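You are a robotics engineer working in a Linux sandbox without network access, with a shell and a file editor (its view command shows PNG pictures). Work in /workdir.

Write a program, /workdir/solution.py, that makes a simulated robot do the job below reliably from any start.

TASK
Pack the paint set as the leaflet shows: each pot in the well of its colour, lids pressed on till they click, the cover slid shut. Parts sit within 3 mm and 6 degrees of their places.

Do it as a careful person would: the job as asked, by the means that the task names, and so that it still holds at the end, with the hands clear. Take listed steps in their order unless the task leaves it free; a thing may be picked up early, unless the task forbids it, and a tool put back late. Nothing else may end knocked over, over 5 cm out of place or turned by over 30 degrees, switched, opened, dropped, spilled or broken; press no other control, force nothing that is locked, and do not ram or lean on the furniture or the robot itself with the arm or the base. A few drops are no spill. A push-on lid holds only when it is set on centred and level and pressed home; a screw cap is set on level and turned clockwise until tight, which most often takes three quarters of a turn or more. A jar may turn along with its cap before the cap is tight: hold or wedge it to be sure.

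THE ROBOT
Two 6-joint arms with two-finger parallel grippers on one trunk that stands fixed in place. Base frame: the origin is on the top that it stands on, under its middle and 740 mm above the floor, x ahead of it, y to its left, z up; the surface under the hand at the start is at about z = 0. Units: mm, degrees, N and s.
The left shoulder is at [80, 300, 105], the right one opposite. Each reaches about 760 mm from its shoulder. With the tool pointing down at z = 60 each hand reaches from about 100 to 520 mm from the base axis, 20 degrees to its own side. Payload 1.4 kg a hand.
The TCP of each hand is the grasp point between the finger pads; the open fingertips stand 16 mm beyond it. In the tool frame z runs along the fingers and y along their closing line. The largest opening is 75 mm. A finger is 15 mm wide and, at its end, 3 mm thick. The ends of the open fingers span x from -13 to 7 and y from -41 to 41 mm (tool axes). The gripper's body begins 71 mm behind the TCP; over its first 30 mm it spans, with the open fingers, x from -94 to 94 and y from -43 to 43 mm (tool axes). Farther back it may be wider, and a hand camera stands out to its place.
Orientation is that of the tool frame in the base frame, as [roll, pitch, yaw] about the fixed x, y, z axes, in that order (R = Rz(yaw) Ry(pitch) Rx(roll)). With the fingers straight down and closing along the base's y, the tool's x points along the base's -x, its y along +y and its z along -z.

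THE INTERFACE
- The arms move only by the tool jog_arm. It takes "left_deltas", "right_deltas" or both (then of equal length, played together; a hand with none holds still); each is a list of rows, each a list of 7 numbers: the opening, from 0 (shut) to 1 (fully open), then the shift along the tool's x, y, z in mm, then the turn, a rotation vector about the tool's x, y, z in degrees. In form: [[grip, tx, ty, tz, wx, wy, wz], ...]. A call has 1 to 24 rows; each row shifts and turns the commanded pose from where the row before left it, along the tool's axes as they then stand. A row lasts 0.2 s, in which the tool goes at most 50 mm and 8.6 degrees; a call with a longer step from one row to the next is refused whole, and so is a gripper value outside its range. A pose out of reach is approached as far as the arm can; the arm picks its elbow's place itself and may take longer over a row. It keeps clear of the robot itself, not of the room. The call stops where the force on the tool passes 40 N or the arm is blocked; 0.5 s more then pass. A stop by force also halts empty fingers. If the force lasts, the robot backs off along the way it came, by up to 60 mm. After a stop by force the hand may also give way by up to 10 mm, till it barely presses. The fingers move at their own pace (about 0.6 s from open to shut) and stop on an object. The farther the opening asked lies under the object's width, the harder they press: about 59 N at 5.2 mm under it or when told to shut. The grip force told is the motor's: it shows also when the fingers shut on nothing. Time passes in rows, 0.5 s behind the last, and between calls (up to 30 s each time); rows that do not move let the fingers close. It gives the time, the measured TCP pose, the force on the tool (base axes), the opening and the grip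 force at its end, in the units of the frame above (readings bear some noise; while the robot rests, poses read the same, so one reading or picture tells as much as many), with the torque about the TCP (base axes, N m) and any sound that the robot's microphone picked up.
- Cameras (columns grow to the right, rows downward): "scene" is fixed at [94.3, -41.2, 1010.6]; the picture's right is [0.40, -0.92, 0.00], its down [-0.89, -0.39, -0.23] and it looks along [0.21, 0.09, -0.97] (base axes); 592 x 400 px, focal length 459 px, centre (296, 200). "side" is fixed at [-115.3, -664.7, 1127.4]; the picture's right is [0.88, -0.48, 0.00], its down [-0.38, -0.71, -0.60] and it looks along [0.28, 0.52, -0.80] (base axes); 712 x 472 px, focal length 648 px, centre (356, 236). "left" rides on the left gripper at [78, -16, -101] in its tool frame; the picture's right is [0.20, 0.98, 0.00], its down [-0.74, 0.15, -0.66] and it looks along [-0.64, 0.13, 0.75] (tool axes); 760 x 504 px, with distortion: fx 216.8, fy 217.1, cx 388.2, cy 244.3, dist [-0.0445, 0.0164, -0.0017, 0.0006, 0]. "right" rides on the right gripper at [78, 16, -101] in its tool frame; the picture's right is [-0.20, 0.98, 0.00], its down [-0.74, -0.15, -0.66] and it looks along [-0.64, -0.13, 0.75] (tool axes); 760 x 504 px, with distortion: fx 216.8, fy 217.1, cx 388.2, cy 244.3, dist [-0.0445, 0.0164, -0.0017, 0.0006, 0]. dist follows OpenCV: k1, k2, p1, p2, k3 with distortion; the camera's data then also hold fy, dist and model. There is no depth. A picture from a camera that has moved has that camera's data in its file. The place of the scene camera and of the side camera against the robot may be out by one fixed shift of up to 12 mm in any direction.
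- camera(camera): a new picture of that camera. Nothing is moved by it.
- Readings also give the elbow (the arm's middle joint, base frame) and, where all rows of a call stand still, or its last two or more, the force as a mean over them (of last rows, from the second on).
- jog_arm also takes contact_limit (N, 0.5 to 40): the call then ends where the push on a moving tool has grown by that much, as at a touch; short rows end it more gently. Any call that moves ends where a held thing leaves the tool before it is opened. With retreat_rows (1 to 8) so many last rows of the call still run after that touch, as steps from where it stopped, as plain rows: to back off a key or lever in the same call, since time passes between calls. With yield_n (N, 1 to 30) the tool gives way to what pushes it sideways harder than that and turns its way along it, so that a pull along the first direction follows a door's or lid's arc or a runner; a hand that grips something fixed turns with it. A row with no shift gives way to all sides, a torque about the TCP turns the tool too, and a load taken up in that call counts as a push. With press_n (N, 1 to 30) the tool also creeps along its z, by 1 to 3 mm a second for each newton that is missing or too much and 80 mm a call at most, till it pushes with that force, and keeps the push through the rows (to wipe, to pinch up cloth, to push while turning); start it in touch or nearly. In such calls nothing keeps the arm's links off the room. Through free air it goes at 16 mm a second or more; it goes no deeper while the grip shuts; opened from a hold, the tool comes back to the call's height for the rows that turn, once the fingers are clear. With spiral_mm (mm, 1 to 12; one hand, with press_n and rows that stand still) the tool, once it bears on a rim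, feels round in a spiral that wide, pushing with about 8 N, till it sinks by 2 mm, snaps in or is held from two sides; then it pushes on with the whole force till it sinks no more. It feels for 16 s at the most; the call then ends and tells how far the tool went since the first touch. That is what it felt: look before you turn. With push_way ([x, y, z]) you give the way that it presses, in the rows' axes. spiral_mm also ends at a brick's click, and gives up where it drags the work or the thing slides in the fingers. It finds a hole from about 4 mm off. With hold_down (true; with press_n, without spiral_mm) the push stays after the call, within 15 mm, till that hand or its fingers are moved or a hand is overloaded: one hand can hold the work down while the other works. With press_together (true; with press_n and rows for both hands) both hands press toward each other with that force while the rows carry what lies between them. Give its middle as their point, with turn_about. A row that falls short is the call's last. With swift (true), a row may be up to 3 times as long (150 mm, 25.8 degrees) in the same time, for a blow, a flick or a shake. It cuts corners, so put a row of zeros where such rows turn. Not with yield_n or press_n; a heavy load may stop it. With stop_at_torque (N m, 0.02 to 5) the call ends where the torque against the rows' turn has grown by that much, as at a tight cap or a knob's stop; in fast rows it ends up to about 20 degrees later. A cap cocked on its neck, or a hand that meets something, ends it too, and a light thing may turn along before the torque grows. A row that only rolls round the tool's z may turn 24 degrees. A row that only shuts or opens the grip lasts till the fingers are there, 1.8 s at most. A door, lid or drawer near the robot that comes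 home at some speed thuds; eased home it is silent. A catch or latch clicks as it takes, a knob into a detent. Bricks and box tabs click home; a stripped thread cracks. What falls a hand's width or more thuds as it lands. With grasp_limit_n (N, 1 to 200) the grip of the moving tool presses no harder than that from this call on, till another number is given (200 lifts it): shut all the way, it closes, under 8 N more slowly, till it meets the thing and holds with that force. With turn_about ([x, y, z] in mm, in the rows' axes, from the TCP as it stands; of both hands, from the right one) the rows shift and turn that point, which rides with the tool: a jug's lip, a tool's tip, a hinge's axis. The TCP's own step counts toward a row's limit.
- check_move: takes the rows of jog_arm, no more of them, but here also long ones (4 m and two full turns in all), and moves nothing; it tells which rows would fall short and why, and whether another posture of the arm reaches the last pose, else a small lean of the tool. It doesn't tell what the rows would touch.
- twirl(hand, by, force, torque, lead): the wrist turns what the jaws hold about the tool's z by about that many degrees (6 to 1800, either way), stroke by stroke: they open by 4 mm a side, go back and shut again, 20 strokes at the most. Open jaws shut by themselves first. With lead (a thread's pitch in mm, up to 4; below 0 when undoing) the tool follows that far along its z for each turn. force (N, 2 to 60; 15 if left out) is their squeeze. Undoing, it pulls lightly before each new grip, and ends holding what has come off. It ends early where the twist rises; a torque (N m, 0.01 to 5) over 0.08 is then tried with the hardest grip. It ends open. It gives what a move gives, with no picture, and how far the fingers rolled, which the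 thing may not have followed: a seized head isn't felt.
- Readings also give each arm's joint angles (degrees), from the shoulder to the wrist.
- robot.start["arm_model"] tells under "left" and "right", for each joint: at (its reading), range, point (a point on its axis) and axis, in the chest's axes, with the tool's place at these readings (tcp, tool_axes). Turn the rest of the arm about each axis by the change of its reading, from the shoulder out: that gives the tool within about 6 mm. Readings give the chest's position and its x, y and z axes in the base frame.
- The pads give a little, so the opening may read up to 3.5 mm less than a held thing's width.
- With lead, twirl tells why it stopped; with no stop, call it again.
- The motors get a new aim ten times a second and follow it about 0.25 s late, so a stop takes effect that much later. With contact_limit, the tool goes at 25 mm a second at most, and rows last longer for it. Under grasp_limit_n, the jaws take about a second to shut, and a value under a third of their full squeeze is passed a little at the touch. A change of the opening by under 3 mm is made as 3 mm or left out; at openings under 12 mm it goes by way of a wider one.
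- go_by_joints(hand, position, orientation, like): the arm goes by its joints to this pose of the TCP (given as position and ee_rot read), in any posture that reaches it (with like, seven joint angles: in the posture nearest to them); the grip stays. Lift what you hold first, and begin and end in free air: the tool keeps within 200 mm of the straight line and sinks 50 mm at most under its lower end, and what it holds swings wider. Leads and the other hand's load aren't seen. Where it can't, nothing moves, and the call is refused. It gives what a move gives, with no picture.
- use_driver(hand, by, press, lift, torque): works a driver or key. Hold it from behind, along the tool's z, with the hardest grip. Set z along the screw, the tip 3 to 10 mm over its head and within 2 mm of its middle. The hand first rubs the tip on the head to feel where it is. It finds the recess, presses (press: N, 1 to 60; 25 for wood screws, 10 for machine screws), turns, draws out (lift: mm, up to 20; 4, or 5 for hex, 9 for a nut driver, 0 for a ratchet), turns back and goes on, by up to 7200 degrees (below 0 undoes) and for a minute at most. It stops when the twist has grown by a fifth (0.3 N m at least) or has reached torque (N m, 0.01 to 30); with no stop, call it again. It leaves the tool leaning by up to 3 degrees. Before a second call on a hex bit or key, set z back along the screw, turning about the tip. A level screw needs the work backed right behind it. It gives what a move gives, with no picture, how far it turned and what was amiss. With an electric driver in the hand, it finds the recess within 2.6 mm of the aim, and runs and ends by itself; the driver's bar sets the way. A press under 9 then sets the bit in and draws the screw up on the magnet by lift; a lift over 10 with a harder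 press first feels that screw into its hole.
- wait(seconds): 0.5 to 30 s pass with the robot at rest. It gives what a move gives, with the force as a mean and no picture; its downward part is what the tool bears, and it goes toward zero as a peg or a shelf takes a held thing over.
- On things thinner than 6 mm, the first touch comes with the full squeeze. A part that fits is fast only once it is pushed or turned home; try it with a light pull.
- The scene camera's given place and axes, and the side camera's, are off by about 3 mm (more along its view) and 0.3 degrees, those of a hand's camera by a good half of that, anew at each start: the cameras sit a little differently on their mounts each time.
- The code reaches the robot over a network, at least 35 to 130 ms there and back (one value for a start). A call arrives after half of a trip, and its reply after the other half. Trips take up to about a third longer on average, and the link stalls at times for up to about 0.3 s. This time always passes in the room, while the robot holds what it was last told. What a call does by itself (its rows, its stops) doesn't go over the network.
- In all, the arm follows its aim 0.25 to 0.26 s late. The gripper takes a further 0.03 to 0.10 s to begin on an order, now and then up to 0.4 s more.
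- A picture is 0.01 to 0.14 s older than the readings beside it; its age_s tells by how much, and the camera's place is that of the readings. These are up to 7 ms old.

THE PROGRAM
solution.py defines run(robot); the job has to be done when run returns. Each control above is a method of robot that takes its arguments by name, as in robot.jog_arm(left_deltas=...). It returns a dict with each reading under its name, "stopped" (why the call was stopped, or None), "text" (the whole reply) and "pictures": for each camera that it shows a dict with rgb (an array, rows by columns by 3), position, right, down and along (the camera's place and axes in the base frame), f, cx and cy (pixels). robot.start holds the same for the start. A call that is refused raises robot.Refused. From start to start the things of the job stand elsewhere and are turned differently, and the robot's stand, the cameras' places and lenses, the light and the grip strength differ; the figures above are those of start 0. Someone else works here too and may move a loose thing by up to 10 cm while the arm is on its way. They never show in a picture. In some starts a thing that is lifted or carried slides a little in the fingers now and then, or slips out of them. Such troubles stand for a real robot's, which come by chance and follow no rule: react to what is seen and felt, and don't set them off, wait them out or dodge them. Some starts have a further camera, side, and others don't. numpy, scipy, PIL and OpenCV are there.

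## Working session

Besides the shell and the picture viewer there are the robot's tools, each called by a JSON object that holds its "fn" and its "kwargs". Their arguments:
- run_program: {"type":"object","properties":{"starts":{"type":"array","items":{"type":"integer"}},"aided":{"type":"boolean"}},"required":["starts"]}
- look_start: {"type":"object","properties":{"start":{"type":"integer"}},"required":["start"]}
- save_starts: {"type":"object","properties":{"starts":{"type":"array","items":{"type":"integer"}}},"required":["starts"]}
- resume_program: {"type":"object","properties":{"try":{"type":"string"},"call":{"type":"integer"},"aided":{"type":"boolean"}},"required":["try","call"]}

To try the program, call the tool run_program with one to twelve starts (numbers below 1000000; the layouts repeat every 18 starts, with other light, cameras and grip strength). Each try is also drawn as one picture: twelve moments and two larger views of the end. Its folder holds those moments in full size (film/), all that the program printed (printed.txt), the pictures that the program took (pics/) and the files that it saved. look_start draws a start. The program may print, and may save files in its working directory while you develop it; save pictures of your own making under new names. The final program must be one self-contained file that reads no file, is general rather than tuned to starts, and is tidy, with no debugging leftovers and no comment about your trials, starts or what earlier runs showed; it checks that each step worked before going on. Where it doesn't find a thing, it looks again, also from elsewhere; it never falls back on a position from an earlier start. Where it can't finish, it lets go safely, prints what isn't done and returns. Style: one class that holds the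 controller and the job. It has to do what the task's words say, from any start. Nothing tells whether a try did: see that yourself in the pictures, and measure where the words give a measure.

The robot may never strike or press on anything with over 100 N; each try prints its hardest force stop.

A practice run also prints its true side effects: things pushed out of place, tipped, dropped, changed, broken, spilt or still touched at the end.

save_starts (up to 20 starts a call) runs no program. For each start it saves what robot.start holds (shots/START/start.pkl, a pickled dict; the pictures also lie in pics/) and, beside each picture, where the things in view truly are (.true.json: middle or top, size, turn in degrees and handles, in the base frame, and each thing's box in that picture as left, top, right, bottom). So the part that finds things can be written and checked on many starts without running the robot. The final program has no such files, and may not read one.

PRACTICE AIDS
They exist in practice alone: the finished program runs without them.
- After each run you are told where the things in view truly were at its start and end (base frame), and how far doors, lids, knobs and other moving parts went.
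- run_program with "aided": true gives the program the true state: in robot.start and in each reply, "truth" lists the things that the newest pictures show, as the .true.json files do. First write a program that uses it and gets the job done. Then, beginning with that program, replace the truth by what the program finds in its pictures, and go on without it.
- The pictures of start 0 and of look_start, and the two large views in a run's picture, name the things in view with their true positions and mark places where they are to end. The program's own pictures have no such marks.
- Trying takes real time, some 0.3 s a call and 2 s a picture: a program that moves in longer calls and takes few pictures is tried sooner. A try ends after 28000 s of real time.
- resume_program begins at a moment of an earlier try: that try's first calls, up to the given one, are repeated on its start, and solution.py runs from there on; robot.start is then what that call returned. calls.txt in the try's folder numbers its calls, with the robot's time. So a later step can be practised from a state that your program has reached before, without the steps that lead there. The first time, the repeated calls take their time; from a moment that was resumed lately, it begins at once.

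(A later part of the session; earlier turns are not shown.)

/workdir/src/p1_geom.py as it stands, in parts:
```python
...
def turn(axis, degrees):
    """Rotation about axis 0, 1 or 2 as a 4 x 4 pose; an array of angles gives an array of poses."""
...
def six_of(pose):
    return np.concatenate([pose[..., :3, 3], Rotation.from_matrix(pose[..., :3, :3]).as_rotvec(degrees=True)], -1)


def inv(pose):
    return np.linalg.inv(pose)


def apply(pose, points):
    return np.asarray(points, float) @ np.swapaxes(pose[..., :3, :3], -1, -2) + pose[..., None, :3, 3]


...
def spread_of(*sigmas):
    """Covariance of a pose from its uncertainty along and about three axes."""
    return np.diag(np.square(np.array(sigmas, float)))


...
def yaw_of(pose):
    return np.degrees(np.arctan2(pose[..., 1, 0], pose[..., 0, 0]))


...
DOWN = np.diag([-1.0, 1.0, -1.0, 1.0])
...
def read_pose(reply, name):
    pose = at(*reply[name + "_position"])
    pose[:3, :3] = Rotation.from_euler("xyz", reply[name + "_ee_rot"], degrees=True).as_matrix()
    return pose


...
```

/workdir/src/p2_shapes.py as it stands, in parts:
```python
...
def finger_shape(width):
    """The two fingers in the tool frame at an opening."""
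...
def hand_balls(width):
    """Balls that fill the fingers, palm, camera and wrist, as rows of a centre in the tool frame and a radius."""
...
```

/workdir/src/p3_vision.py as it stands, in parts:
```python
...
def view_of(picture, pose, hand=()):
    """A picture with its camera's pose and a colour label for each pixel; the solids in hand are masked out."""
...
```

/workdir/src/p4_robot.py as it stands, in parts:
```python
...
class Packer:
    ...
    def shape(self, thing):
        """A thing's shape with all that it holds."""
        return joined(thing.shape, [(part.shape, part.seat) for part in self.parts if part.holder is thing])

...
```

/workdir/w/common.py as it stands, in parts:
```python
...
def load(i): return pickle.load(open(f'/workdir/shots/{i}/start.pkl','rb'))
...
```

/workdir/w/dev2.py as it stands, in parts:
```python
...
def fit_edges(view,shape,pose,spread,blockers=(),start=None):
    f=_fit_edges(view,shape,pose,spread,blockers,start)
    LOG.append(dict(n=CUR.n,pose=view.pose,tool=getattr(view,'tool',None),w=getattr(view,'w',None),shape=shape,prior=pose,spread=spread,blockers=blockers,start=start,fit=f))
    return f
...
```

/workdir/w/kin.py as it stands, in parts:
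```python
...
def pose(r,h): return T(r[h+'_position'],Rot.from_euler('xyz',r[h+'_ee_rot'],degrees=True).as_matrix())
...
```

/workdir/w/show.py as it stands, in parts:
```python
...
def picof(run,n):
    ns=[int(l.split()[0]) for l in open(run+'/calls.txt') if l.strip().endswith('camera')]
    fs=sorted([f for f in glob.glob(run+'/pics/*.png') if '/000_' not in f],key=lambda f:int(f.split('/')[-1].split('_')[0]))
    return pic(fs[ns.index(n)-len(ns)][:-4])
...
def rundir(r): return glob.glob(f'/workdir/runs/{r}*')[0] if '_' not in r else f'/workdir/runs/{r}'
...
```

{"fn": "resume_program", "kwargs": {"try": "013_start0", "call": 222}}

```text
start 0: the program ran to its end; ended at 387 s after 32 calls; force stops 0; side effects: none; picture: runs/015_start0/film.png
truly, at the start (base frame, mm): paint case middle [318.0, 82.0, 26.0], turned -85.0 degrees; long divider middle [300.0, 312.0, 14.0], turned 0.0 degrees; short divider middle [300.0, 277.0, 14.0], turned 0.0 degrees; short divider middle [300.0, 242.0, 14.0], turned 0.0 degrees; short divider middle [300.0, 207.0, 14.0], turned 0.0 degrees; paint pot middle [446.0, -49.0, 16.0], turned 110.0 degrees; paint pot middle [462.0, 154.0, 16.0], turned 57.0 degrees; paint pot middle [353.0, -139.0, 16.0], turned 165.0 degrees; paint pot middle [113.0, 81.0, 16.0], turned 134.0 degrees; chunky brush middle [263.0, -71.0, 6.0], turned 15.0 degrees; sliding cover middle [267.0, -298.0, 10.0], turned -83.0 degrees; pot lid middle [448.0, 254.0, 6.0], turned 48.0 degrees; pot lid middle [59.0, -71.0, 6.0], turned -174.0 degrees; pot lid middle [225.0, -152.0, 6.0], turned 53.0 degrees; pot lid middle [128.0, 14.0, 6.0], turned 124.0 degrees; umbrella piece middle [363.0, -506.0, 141.0], turned -70.0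 degrees
truly, at the end (base frame, mm): paint case middle [323.0, 80.0, 26.0], turned -85.0 degrees; long divider middle [308.0, 79.0, 21.0], turned -85.0 degrees; short divider middle [320.0, 123.0, 21.0], turned 5.0 degrees; short divider middle [324.0, 81.0, 21.0], turned 5.0 degrees; short divider middle [327.0, 38.0, 21.0], turned 5.0 degrees; paint pot middle [338.0, 146.0, 20.0], turned 177.0 degrees; paint pot middle [342.0, 104.0, 20.0], turned -10.0 degrees; paint pot middle [345.0, 60.0, 20.0], turned -130.0 degrees; paint pot middle [349.0, 18.0, 20.0], turned 124.0 degrees; chunky brush middle [287.0, 78.0, 29.0], turned -85.0 degrees; sliding cover middle [267.0, -298.0, 10.0], turned -83.0 degrees; pot lid middle [338.0, 146.0, 36.0], turned -16.0 degrees; pot lid middle [59.0, -71.0, 6.0], turned -174.0 degrees; pot lid middle [225.0, -152.0, 6.0], turned 53.0 degrees; pot lid middle [128.0, 14.0, 6.0], turned 124.0 degrees; umbrella knob middle [205.0, 480.0, 18.0], turned -90.0 degrees
# mark 222 lid of the red pot
== lid of the red pot left lean 12.0 home yaw 0.0 32
  224 spot lid of the red pot OK 73 0.89 [-7.1 -3.  -3.2  0.   1.1  0. ] z -3.2
  226 spot lid of the red pot OK 73 0.93 [ 0.1 -2.9 -0.   0.5 -0.5  0. ] z -3.2
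  230 load 42 1.0 [ 0.5  0.   0.9  0.2 -0.1  0. ] slid 1 [ 0.5  0.   0.9  0.2 -0.1  0. ] w 31.3
  232 watch [-0.2  2.6 37.8  0.1 -0.2  0.1] | load 41 0.9 [ 1.5  0.1  1.6  0.1 -0.   0. ] slid 6 [ 1.2  0.1  2.   0.2 -0.   0. ]
  234 watch [ 0.2  0.6 12.3  0.  -0.   0.1] | load 36 0.86 [ 1.1 -0.1  1.9  0.2 -0.3  0. ] slid 7 [ 1.2 -0.1  1.9  0.1 -0.5  0. ]
  read [0.0, 0.0, 11.2] [ 0.2  1.   7.4  0.3 -0.2  0.1]
  236 watch [ 0.8  0.8  7.7  0.3 -0.1  0. ] | load 31 0.97 [ 1.7  0.   1.7  0.1 -0.1  0. ] slid 8 [ 3.3  0.3  0.4  0.1 -1.1  0. ]
  wig 4 [-3.2, 1.6, 6.2] [ 0.4  1.9  8.3  0.7 -0.5  0.3]
  wig 7 [-2.5, -0.1, 7.2] [ 0.9  2.8  8.5  0.7 -0.6  0.2]
  press 12 [1.2, 0.5, 18.0] [ 2.3  2.3  6.4  0.9 -0.6  0.4]
  press 18 [-1.2, 0.1, 20.2] [ 1.6  2.9  5.8  1.  -0.9  0.4]
  press 24 [-2.3, -0.2, 22.9] [ 2.   2.8  5.5  1.5 -1.1  0.5]
  press 36 [-2.5, 0.2, 29.1] [ 0.8  0.9  0.7  1.4 -1.2  0.4]
  press 48 [-5.7, 3.5, 34.0] [ 1.   0.5 -0.6  1.4 -1.3  0.5]
  RESULT 62 0.82 [ 1.3 -0.6  0.8  1.4  0.2  0. ]
# mark 247 lid of the yellow pot
== lid of the yellow pot right lean 24.0 home yaw 180.0 32
  250 spot lid of the yellow pot FAIL 74 0.12 [-15.9 -15.8  -0.   -0.1  -0.1  -0. ] z -0.0
  250 spot lid of the yellow pot OK 60 0.98 [-1.8 -6.8  2.   1.7 -0.2 -0. ] z 2.0
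  !! 251 jog_arm None None ["right hand out of reach, approached as far as the arm can: row 14 (row 14: the arm would meet the robot's body; short by 3.0 mm and 3.0 degrees)"]
  252 spot lid of the yellow pot OK 73 0.97 [ 2.  -5.9  3.  -1.  -0.4  0. ] z 4.9
  !! 253 jog_arm None None ["right hand out of reach, approached as far as the arm can: row 1 (row 1: the arm would meet the robot's body; short by 5.0 mm and 4.0 degrees)"]
Traceback (most recent call last):
  File "solution.py", line 995, in run
    try: main(s)
         ~~~~^^^
  File "solution.py", line 1012, in main
    s.pick(plan,thing)
    ~~~~~~^^^^^^^^^^^^
  File "solution.py", line 893, in pick
    raise RuntimeError(f"the fingers missed the {thing.name}")
RuntimeError: the fingers missed the lid of the yellow pot
real 117.92829704284668
```

```bash
cd /workdir/w; cat > b3.py <<'E'
from show import *
P=pickle.load(open(rundir('015')+'/log.pkl','rb'))
for m in P['moves'][-3:]:
    T=read_pose(m['r'],'right'); B=hand_balls(54); c=apply(T,B[:,:3]); d=np.hypot(c[:,0]-5,c[:,1])-B[:,3]; k=np.argsort(d)[:3]
    print(m['n'],T[:3,3],yaw_of(T@DOWN),[(B[i].round(),c[i].round(),d[i].round()) for i in k])
print(P['moves'][-2]['r']['text'][-600:])
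E
python b3.py; python show.py 015 226,230,232,234,236,247 4 "(300,170,450,300)"; cp m.png m1.png;  python show.py 015 250,252 1.2 "(0,0,760,504)"; python -c "
from common import *
a=cv2.imread('m1.png');b=cv2.imread('m.png');cv2.imwrite('m.png',np.vstack([a,b[:,:a.shape[1]]]))"
```

```text
249 [ 59.6 -63.7  85.7] 113.1 [(array([-70.,  38., -80.,  22.]), array([ 12., -52., 187.]), np.float64(31.0)), (array([-70.,   0., -80.,  22.]), array([ 47., -38., 188.]), np.float64(34.0)), (array([-38.,  36., -38.,   8.]), array([ 19., -61., 136.]), np.float64(54.0))]
251 [100.1   6.6  47.8] 28.09999999999999 [(array([ -44.,    0., -245.,   42.]), array([ 50., -35., 288.]), np.float64(15.0)), (array([ -44.,    0., -205.,   42.]), array([ 64., -25., 252.]), np.float64(22.0)), (array([  82.,   16., -115.,   24.]), array([-13., -43., 118.]), np.float64(22.0))]
253 [100.1   6.6  47.9] 28.099999999999994 [(array([ -44.,    0., -245.,   42.]), array([ 50., -35., 288.]), np.float64(15.0)), (array([ -44.,    0., -205.,   42.]), array([ 64., -25., 252.]), np.float64(22.0)), (array([  82.,   16., -115.,   24.]), array([-13., -43., 118.]), np.float64(23.0))]
 319.0]
right_position: [100.1, 6.6, 47.8]
right_ee_rot: [177.0, 25.1, -151.9]
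right_force: [-0.9, -5.2, -2.0]
right_wrist_torque: [0.06, 0.03, 0.02]
right_grip_width: 53.6
right_gripper_force: 0.0
right_joint angles: [86.5, 1.1, 0.0, 121.4, 41.0, 109.4, 54.9]
right_elbow: [62.0, -275.0, 369.1]
right hand out of reach, approached as far as the arm can: row 14 (row 14: the arm would meet the robot's body; short by 3.0 mm and 3.0 degrees)
right joints allow a turn about the tool's z of: [0.0, -40.0]
chest position: [0.0, 0.1, 105.1]
chest axes: [[1.0, 0.0, 0.0], [0.0, 1.0, 0.0], [0.0, 0.0, 1.0]]
```

View /workdir/w/m.png

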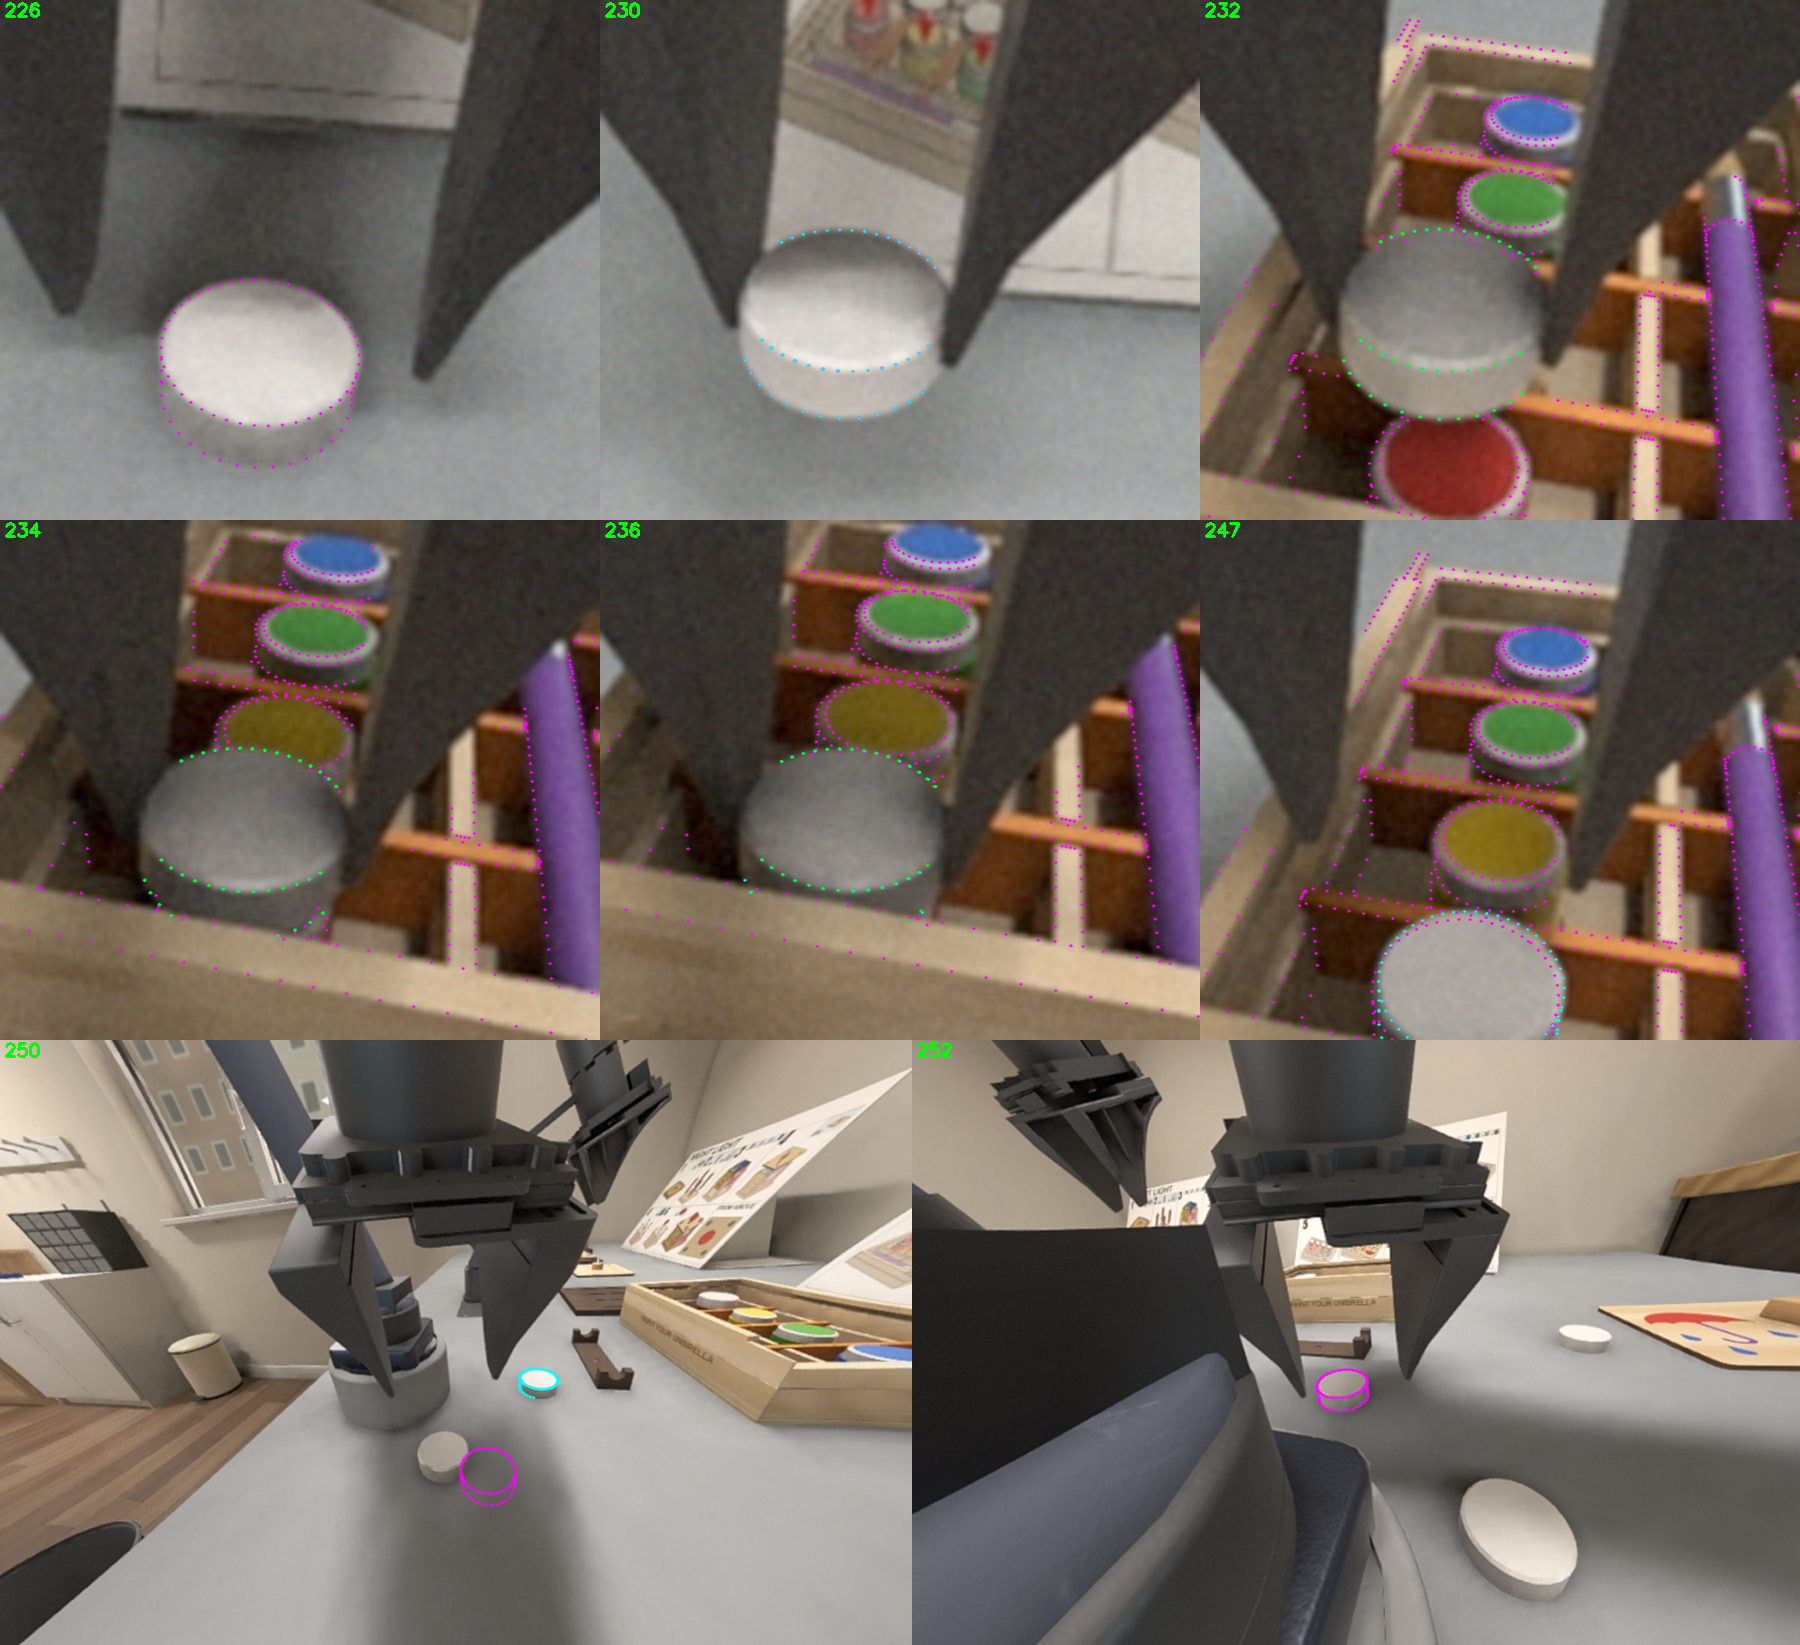

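```bash
cd /workdir/w; cat > b4.py <<'E'
from show import *
P=pickle.load(open(rundir('013')+'/log.pkl','rb')); seen=set(); R=[]
for e in P['log']:
    if e['tool'] is None or e['n'] in seen: continue
    seen.add(e['n']); l=inv(e['tool'])@e['pose']
    if l[1,3]<0: R.append(l)
R=np.array(R); d=six_of(R@inv(R[0])); print(d.std(0),np.abs(d-np.median(d,0)).max(0)); print(d[-12:])
P=pickle.load(open(rundir('015')+'/log.pkl','rb'))
for e in P['log']:
    if e['n'] in(230,232,234,236) and len(e['shape'].solids)==1: 
        print(e['n'],six_of(inv(e['tool'])@e['fit'].pose@turn(0,180)),six_of(inv(e['tool'])@e['prior']@turn(0,180))[:3],(inv(e['pose'])@e['fit'].pose)[:3,3])
E
python b4.py
```

```text
[0.84 0.22 0.48 0.08 0.05 0.04] [1.67 0.95 3.23 0.2  0.17 0.17]
[[ 0.39  0.21 -0.36  0.01  0.02 -0.01]
 [-1.65  0.11  0.09  0.15  0.03 -0.04]
 [-1.6   0.07  0.23  0.12  0.01 -0.01]
 [-1.41 -0.01  0.13  0.17 -0.01 -0.01]
 [-1.51  0.04 -0.06  0.17 -0.03 -0.04]
 [ 0.22  0.01 -0.16  0.08  0.02 -0.02]
 [ 0.2  -0.14 -0.09  0.11  0.05  0.03]
 [ 0.19 -0.29 -0.03  0.1   0.05 -0.03]
 [-1.38  0.25  0.15  0.18 -0.07 -0.06]
 [-1.36  0.2  -0.4   0.14  0.02  0.01]
 [-1.71  0.32  0.05  0.11 -0.01 -0.08]
 [-0.94  0.25  3.25  0.29  0.05  0.  ]]
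230 [   2.45    0.05   17.4   -19.09   -0.29 -178.98] [ 3.15 -0.   18.15] [  0.39 -19.22 139.53]
230 [   2.49    0.04   17.32  -19.08   -0.27 -178.98] [ 3.15 -0.   18.15] [  0.38 -19.2  139.45]
232 [   1.34    0.12   16.87  -19.14   -0.16 -178.98] [ 3.15  0.   18.15] [  0.45 -19.1  138.57]
232 [   1.53    0.1    16.5   -19.12   -0.3  -178.97] [ 3.15  0.   18.15] [  0.47 -19.   138.17]
234 [   1.65   -0.09   16.55  -18.77   -0.29 -179.01] [ 3.15 -0.   18.15] [  0.36 -18.99 138.33]
234 [   1.59   -0.13   16.51  -18.37   -0.22 -179.05] [ 3.15 -0.   18.15] [  0.31 -18.92 138.33]
236 [   1.11    0.04   16.86  -19.04   -0.09 -178.99] [ 3.15 -0.   18.15] [  0.37 -19.06 138.9 ]
236 [  -0.18    0.32   18.45  -17.38   -0.15 -179.16] [ 3.15 -0.   18.15] [  0.39 -19.1  140.96]
```

```bash
cd /workdir/w; cat > b5.py <<'E'
from show import *
for r in('013','014_start19'):
  run=rundir(r); P=pickle.load(open(run+'/log.pkl','rb'))
  for side in(-1,1):
    seen=set(); E=[]
    for e in P['log']:
        if e['tool'] is None or e['n'] in seen: continue
        seen.add(e['n']); l=inv(e['tool'])@e['pose']
        if l[1,3]*side>0: E.append((e,l))
    A=np.vstack([np.hstack([np.eye(3),e['tool'][:3,:3].T]) for e,l in E]); b=np.concatenate([l[:3,3] for e,l in E])
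    x=np.linalg.lstsq(A,b,rcond=1e-3)[0]; print(r,side,x,'res',(A@x-b).reshape(-1,3).std(0),'raw',b.reshape(-1,3).std(0))
    b=np.concatenate([six_of(l@inv(E[0][1]))[3:] for e,l in E]); x=np.linalg.lstsq(A,b,rcond=1e-3)[0]; print('  rot',x,'res',(A@x-b).reshape(-1,3).std(0),'raw',b.reshape(-1,3).std(0))
    out=[]
    for e,l in E[::max(1,len(E)//8)]:
        p=picof(run,e['n']); v=view_of(p,l)
        if e['w']<25: continue
        f=fit_edges(v,finger_shape(e['w']),np.eye(4),spread_of(1.6,1.6,2,.05,.05,.05)); print('   ',e['n'],e['w'],yaw_of(e['tool']@DOWN).round(),l[:3,3],'finger-based',(inv(f.pose)@l)[:3,3])
E
python b5.py
```

```text
013 -1 [  77.28  -14.69 -100.68   -0.69   -1.02   -0.32] res [0.18 0.16 0.45] raw [0.79 0.22 0.48]
  rot [ 0.02 -0.04 -0.29  0.01  0.1  -0.28] res [0.04 0.04 0.04] raw [0.08 0.05 0.04]
    62 26.0 -0.0 [  77.86  -15.79 -100.34] finger-based [ 76.57 -15.21 -97.68]
    152 28.7 -85.0 [  76.52  -15.67 -100.08] finger-based [ 76.56 -14.91 -97.23]
    188 51.7 -76.0 [  76.48  -15.6  -100.19] finger-based [  78.03  -15.37 -100.21]
    204 36.7 -85.0 [  76.51  -15.29 -100.31] finger-based [ 77.52 -15.23 -98.69]
    234 31.4 -86.0 [  76.48  -15.33 -100.8 ] finger-based [  78.07  -15.76 -102.79]
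013 1 [  79.71   15.85 -101.75   -0.49   -0.66    1.07] res [0.15 0.16 0.14] raw [0.17 0.45 0.16]
  rot [ 0.05 -0.07 -0.16  0.02  0.11 -0.16] res [0.03 0.02 0.02] raw [0.04 0.06 0.02]
    125 52.0 35.0 [  79.54   15.51 -103.29] finger-based [  79.99   14.89 -101.59]
    127 52.0 35.0 [  79.95   15.41 -102.91] finger-based [  80.06   15.   -101.98]
    131 28.7 36.0 [  79.82   15.84 -103.18] finger-based [ 78.61  14.76 -99.31]
    133 28.7 95.0 [  80.     16.28 -102.84] finger-based [ 79.12  14.73 -99.86]
    135 28.7 95.0 [  79.65   16.28 -102.94] finger-based [  78.98   14.68 -100.13]
    137 28.7 96.0 [  79.79   16.25 -103.17] finger-based [  79.11   14.86 -100.55]
    141 36.7 96.0 [  79.54   16.81 -102.91] finger-based [  79.97   15.01 -101.46]
    165 51.7 30.0 [  79.87   15.5  -103.01] finger-based [  79.94   14.88 -101.64]
    167 51.7 30.0 [  80.04   15.57 -103.18] finger-based [  79.84   14.98 -101.75]
    171 28.6 31.0 [  80.09   15.52 -103.04] finger-based [ 78.73  14.74 -99.55]
    173 28.6 96.0 [  79.74   16.45 -103.16] finger-based [ 78.85  14.67 -99.36]
    175 28.6 95.0 [  79.89   16.26 -102.75] finger-based [  80.08   15.06 -102.16]
    177 28.6 95.0 [  79.68   16.33 -103.  ] finger-based [  79.43   14.76 -101.13]
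    179 28.6 96.0 [  79.99   16.4  -102.84] finger-based [  79.94   14.85 -102.47]
    183 36.6 96.0 [  79.98   16.6  -102.85] finger-based [  79.57   14.95 -100.49]
014_start19 -1 [  79.75  -18.55 -101.63    1.16    0.44   -0.57] res [0.2  0.23 0.22] raw [0.71 0.43 0.32]
  rot [-0.05  0.04 -0.03 -0.04  0.04 -0.03] res [0.04 0.03 0.03] raw [0.05 0.05 0.03]
    6 75.0 -51.0 [  79.82  -17.21 -101.14] finger-based [  79.14  -18.06 -101.32]
    14 75.0 -138.0 [  80.83  -17.86 -101.38] finger-based [  79.07  -18.1  -101.14]
    22 40.0 -39.0 [  79.31  -17.61 -100.92] finger-based [ 78.17 -18.04 -99.71]
    30 40.0 -26.0 [  79.26  -17.6  -100.34] finger-based [ 77.69 -17.6  -98.42]
    40 40.0 -33.0 [  78.75  -17.27 -100.48] finger-based [ 78.1  -17.68 -99.48]
    48 40.0 -106.0 [  80.9   -17.56 -101.38] finger-based [  78.35  -17.83 -100.02]
    56 40.0 -78.0 [  79.92  -17.4  -101.47] finger-based [  78.29  -17.89 -100.07]
    65 40.0 -73.0 [  79.85  -17.26 -101.35] finger-based [ 78.43 -18.01 -99.86]
    77 40.0 -66.0 [  80.27  -17.68 -101.08] finger-based [ 78.21 -17.95 -99.69]
    88 40.0 23.0 [  78.98  -18.47 -100.79] finger-based [  77.54  -17.73 -100.28]
014_start19 1 [  80.21   13.84 -102.43    0.72    0.44    1.33] res [0.17 0.15 0.2 ] raw [0.35 0.59 0.29]
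  rot [-0.05 -0.04 -0.04 -0.03  0.04 -0.07] res [0.03 0.03 0.03] raw [0.05 0.03 0.03]
    96 75.0 26.0 [  78.91   13.83 -102.97] finger-based [  79.57   14.63 -103.56]
    104 75.0 -60.0 [  79.82   14.98 -103.82] finger-based [  79.59   14.64 -103.64]
    112 40.0 -2.0 [  79.65   14.3  -102.94] finger-based [  78.97   14.66 -102.37]
    123 40.0 -42.0 [  79.36   14.86 -103.45] finger-based [  78.86   14.59 -102.24]
    136 40.0 9.0 [  78.71   14.2  -103.11] finger-based [  78.68   14.51 -102.38]
    144 40.0 -7.0 [  79.05   14.14 -103.68] finger-based [  78.63   14.37 -101.85]
    152 40.0 83.0 [  78.92   13.12 -103.74] finger-based [  78.93   14.34 -102.62]
    165 40.0 44.0 [  79.09   13.91 -103.51] finger-based [  79.01   14.46 -102.96]
    179 40.0 122.0 [  79.41   12.89 -103.42] finger-based [  78.59   14.27 -102.01]
    190 40.0 -24.0 [  79.63   14.24 -103.48] finger-based [  78.92   14.5  -102.46]
```

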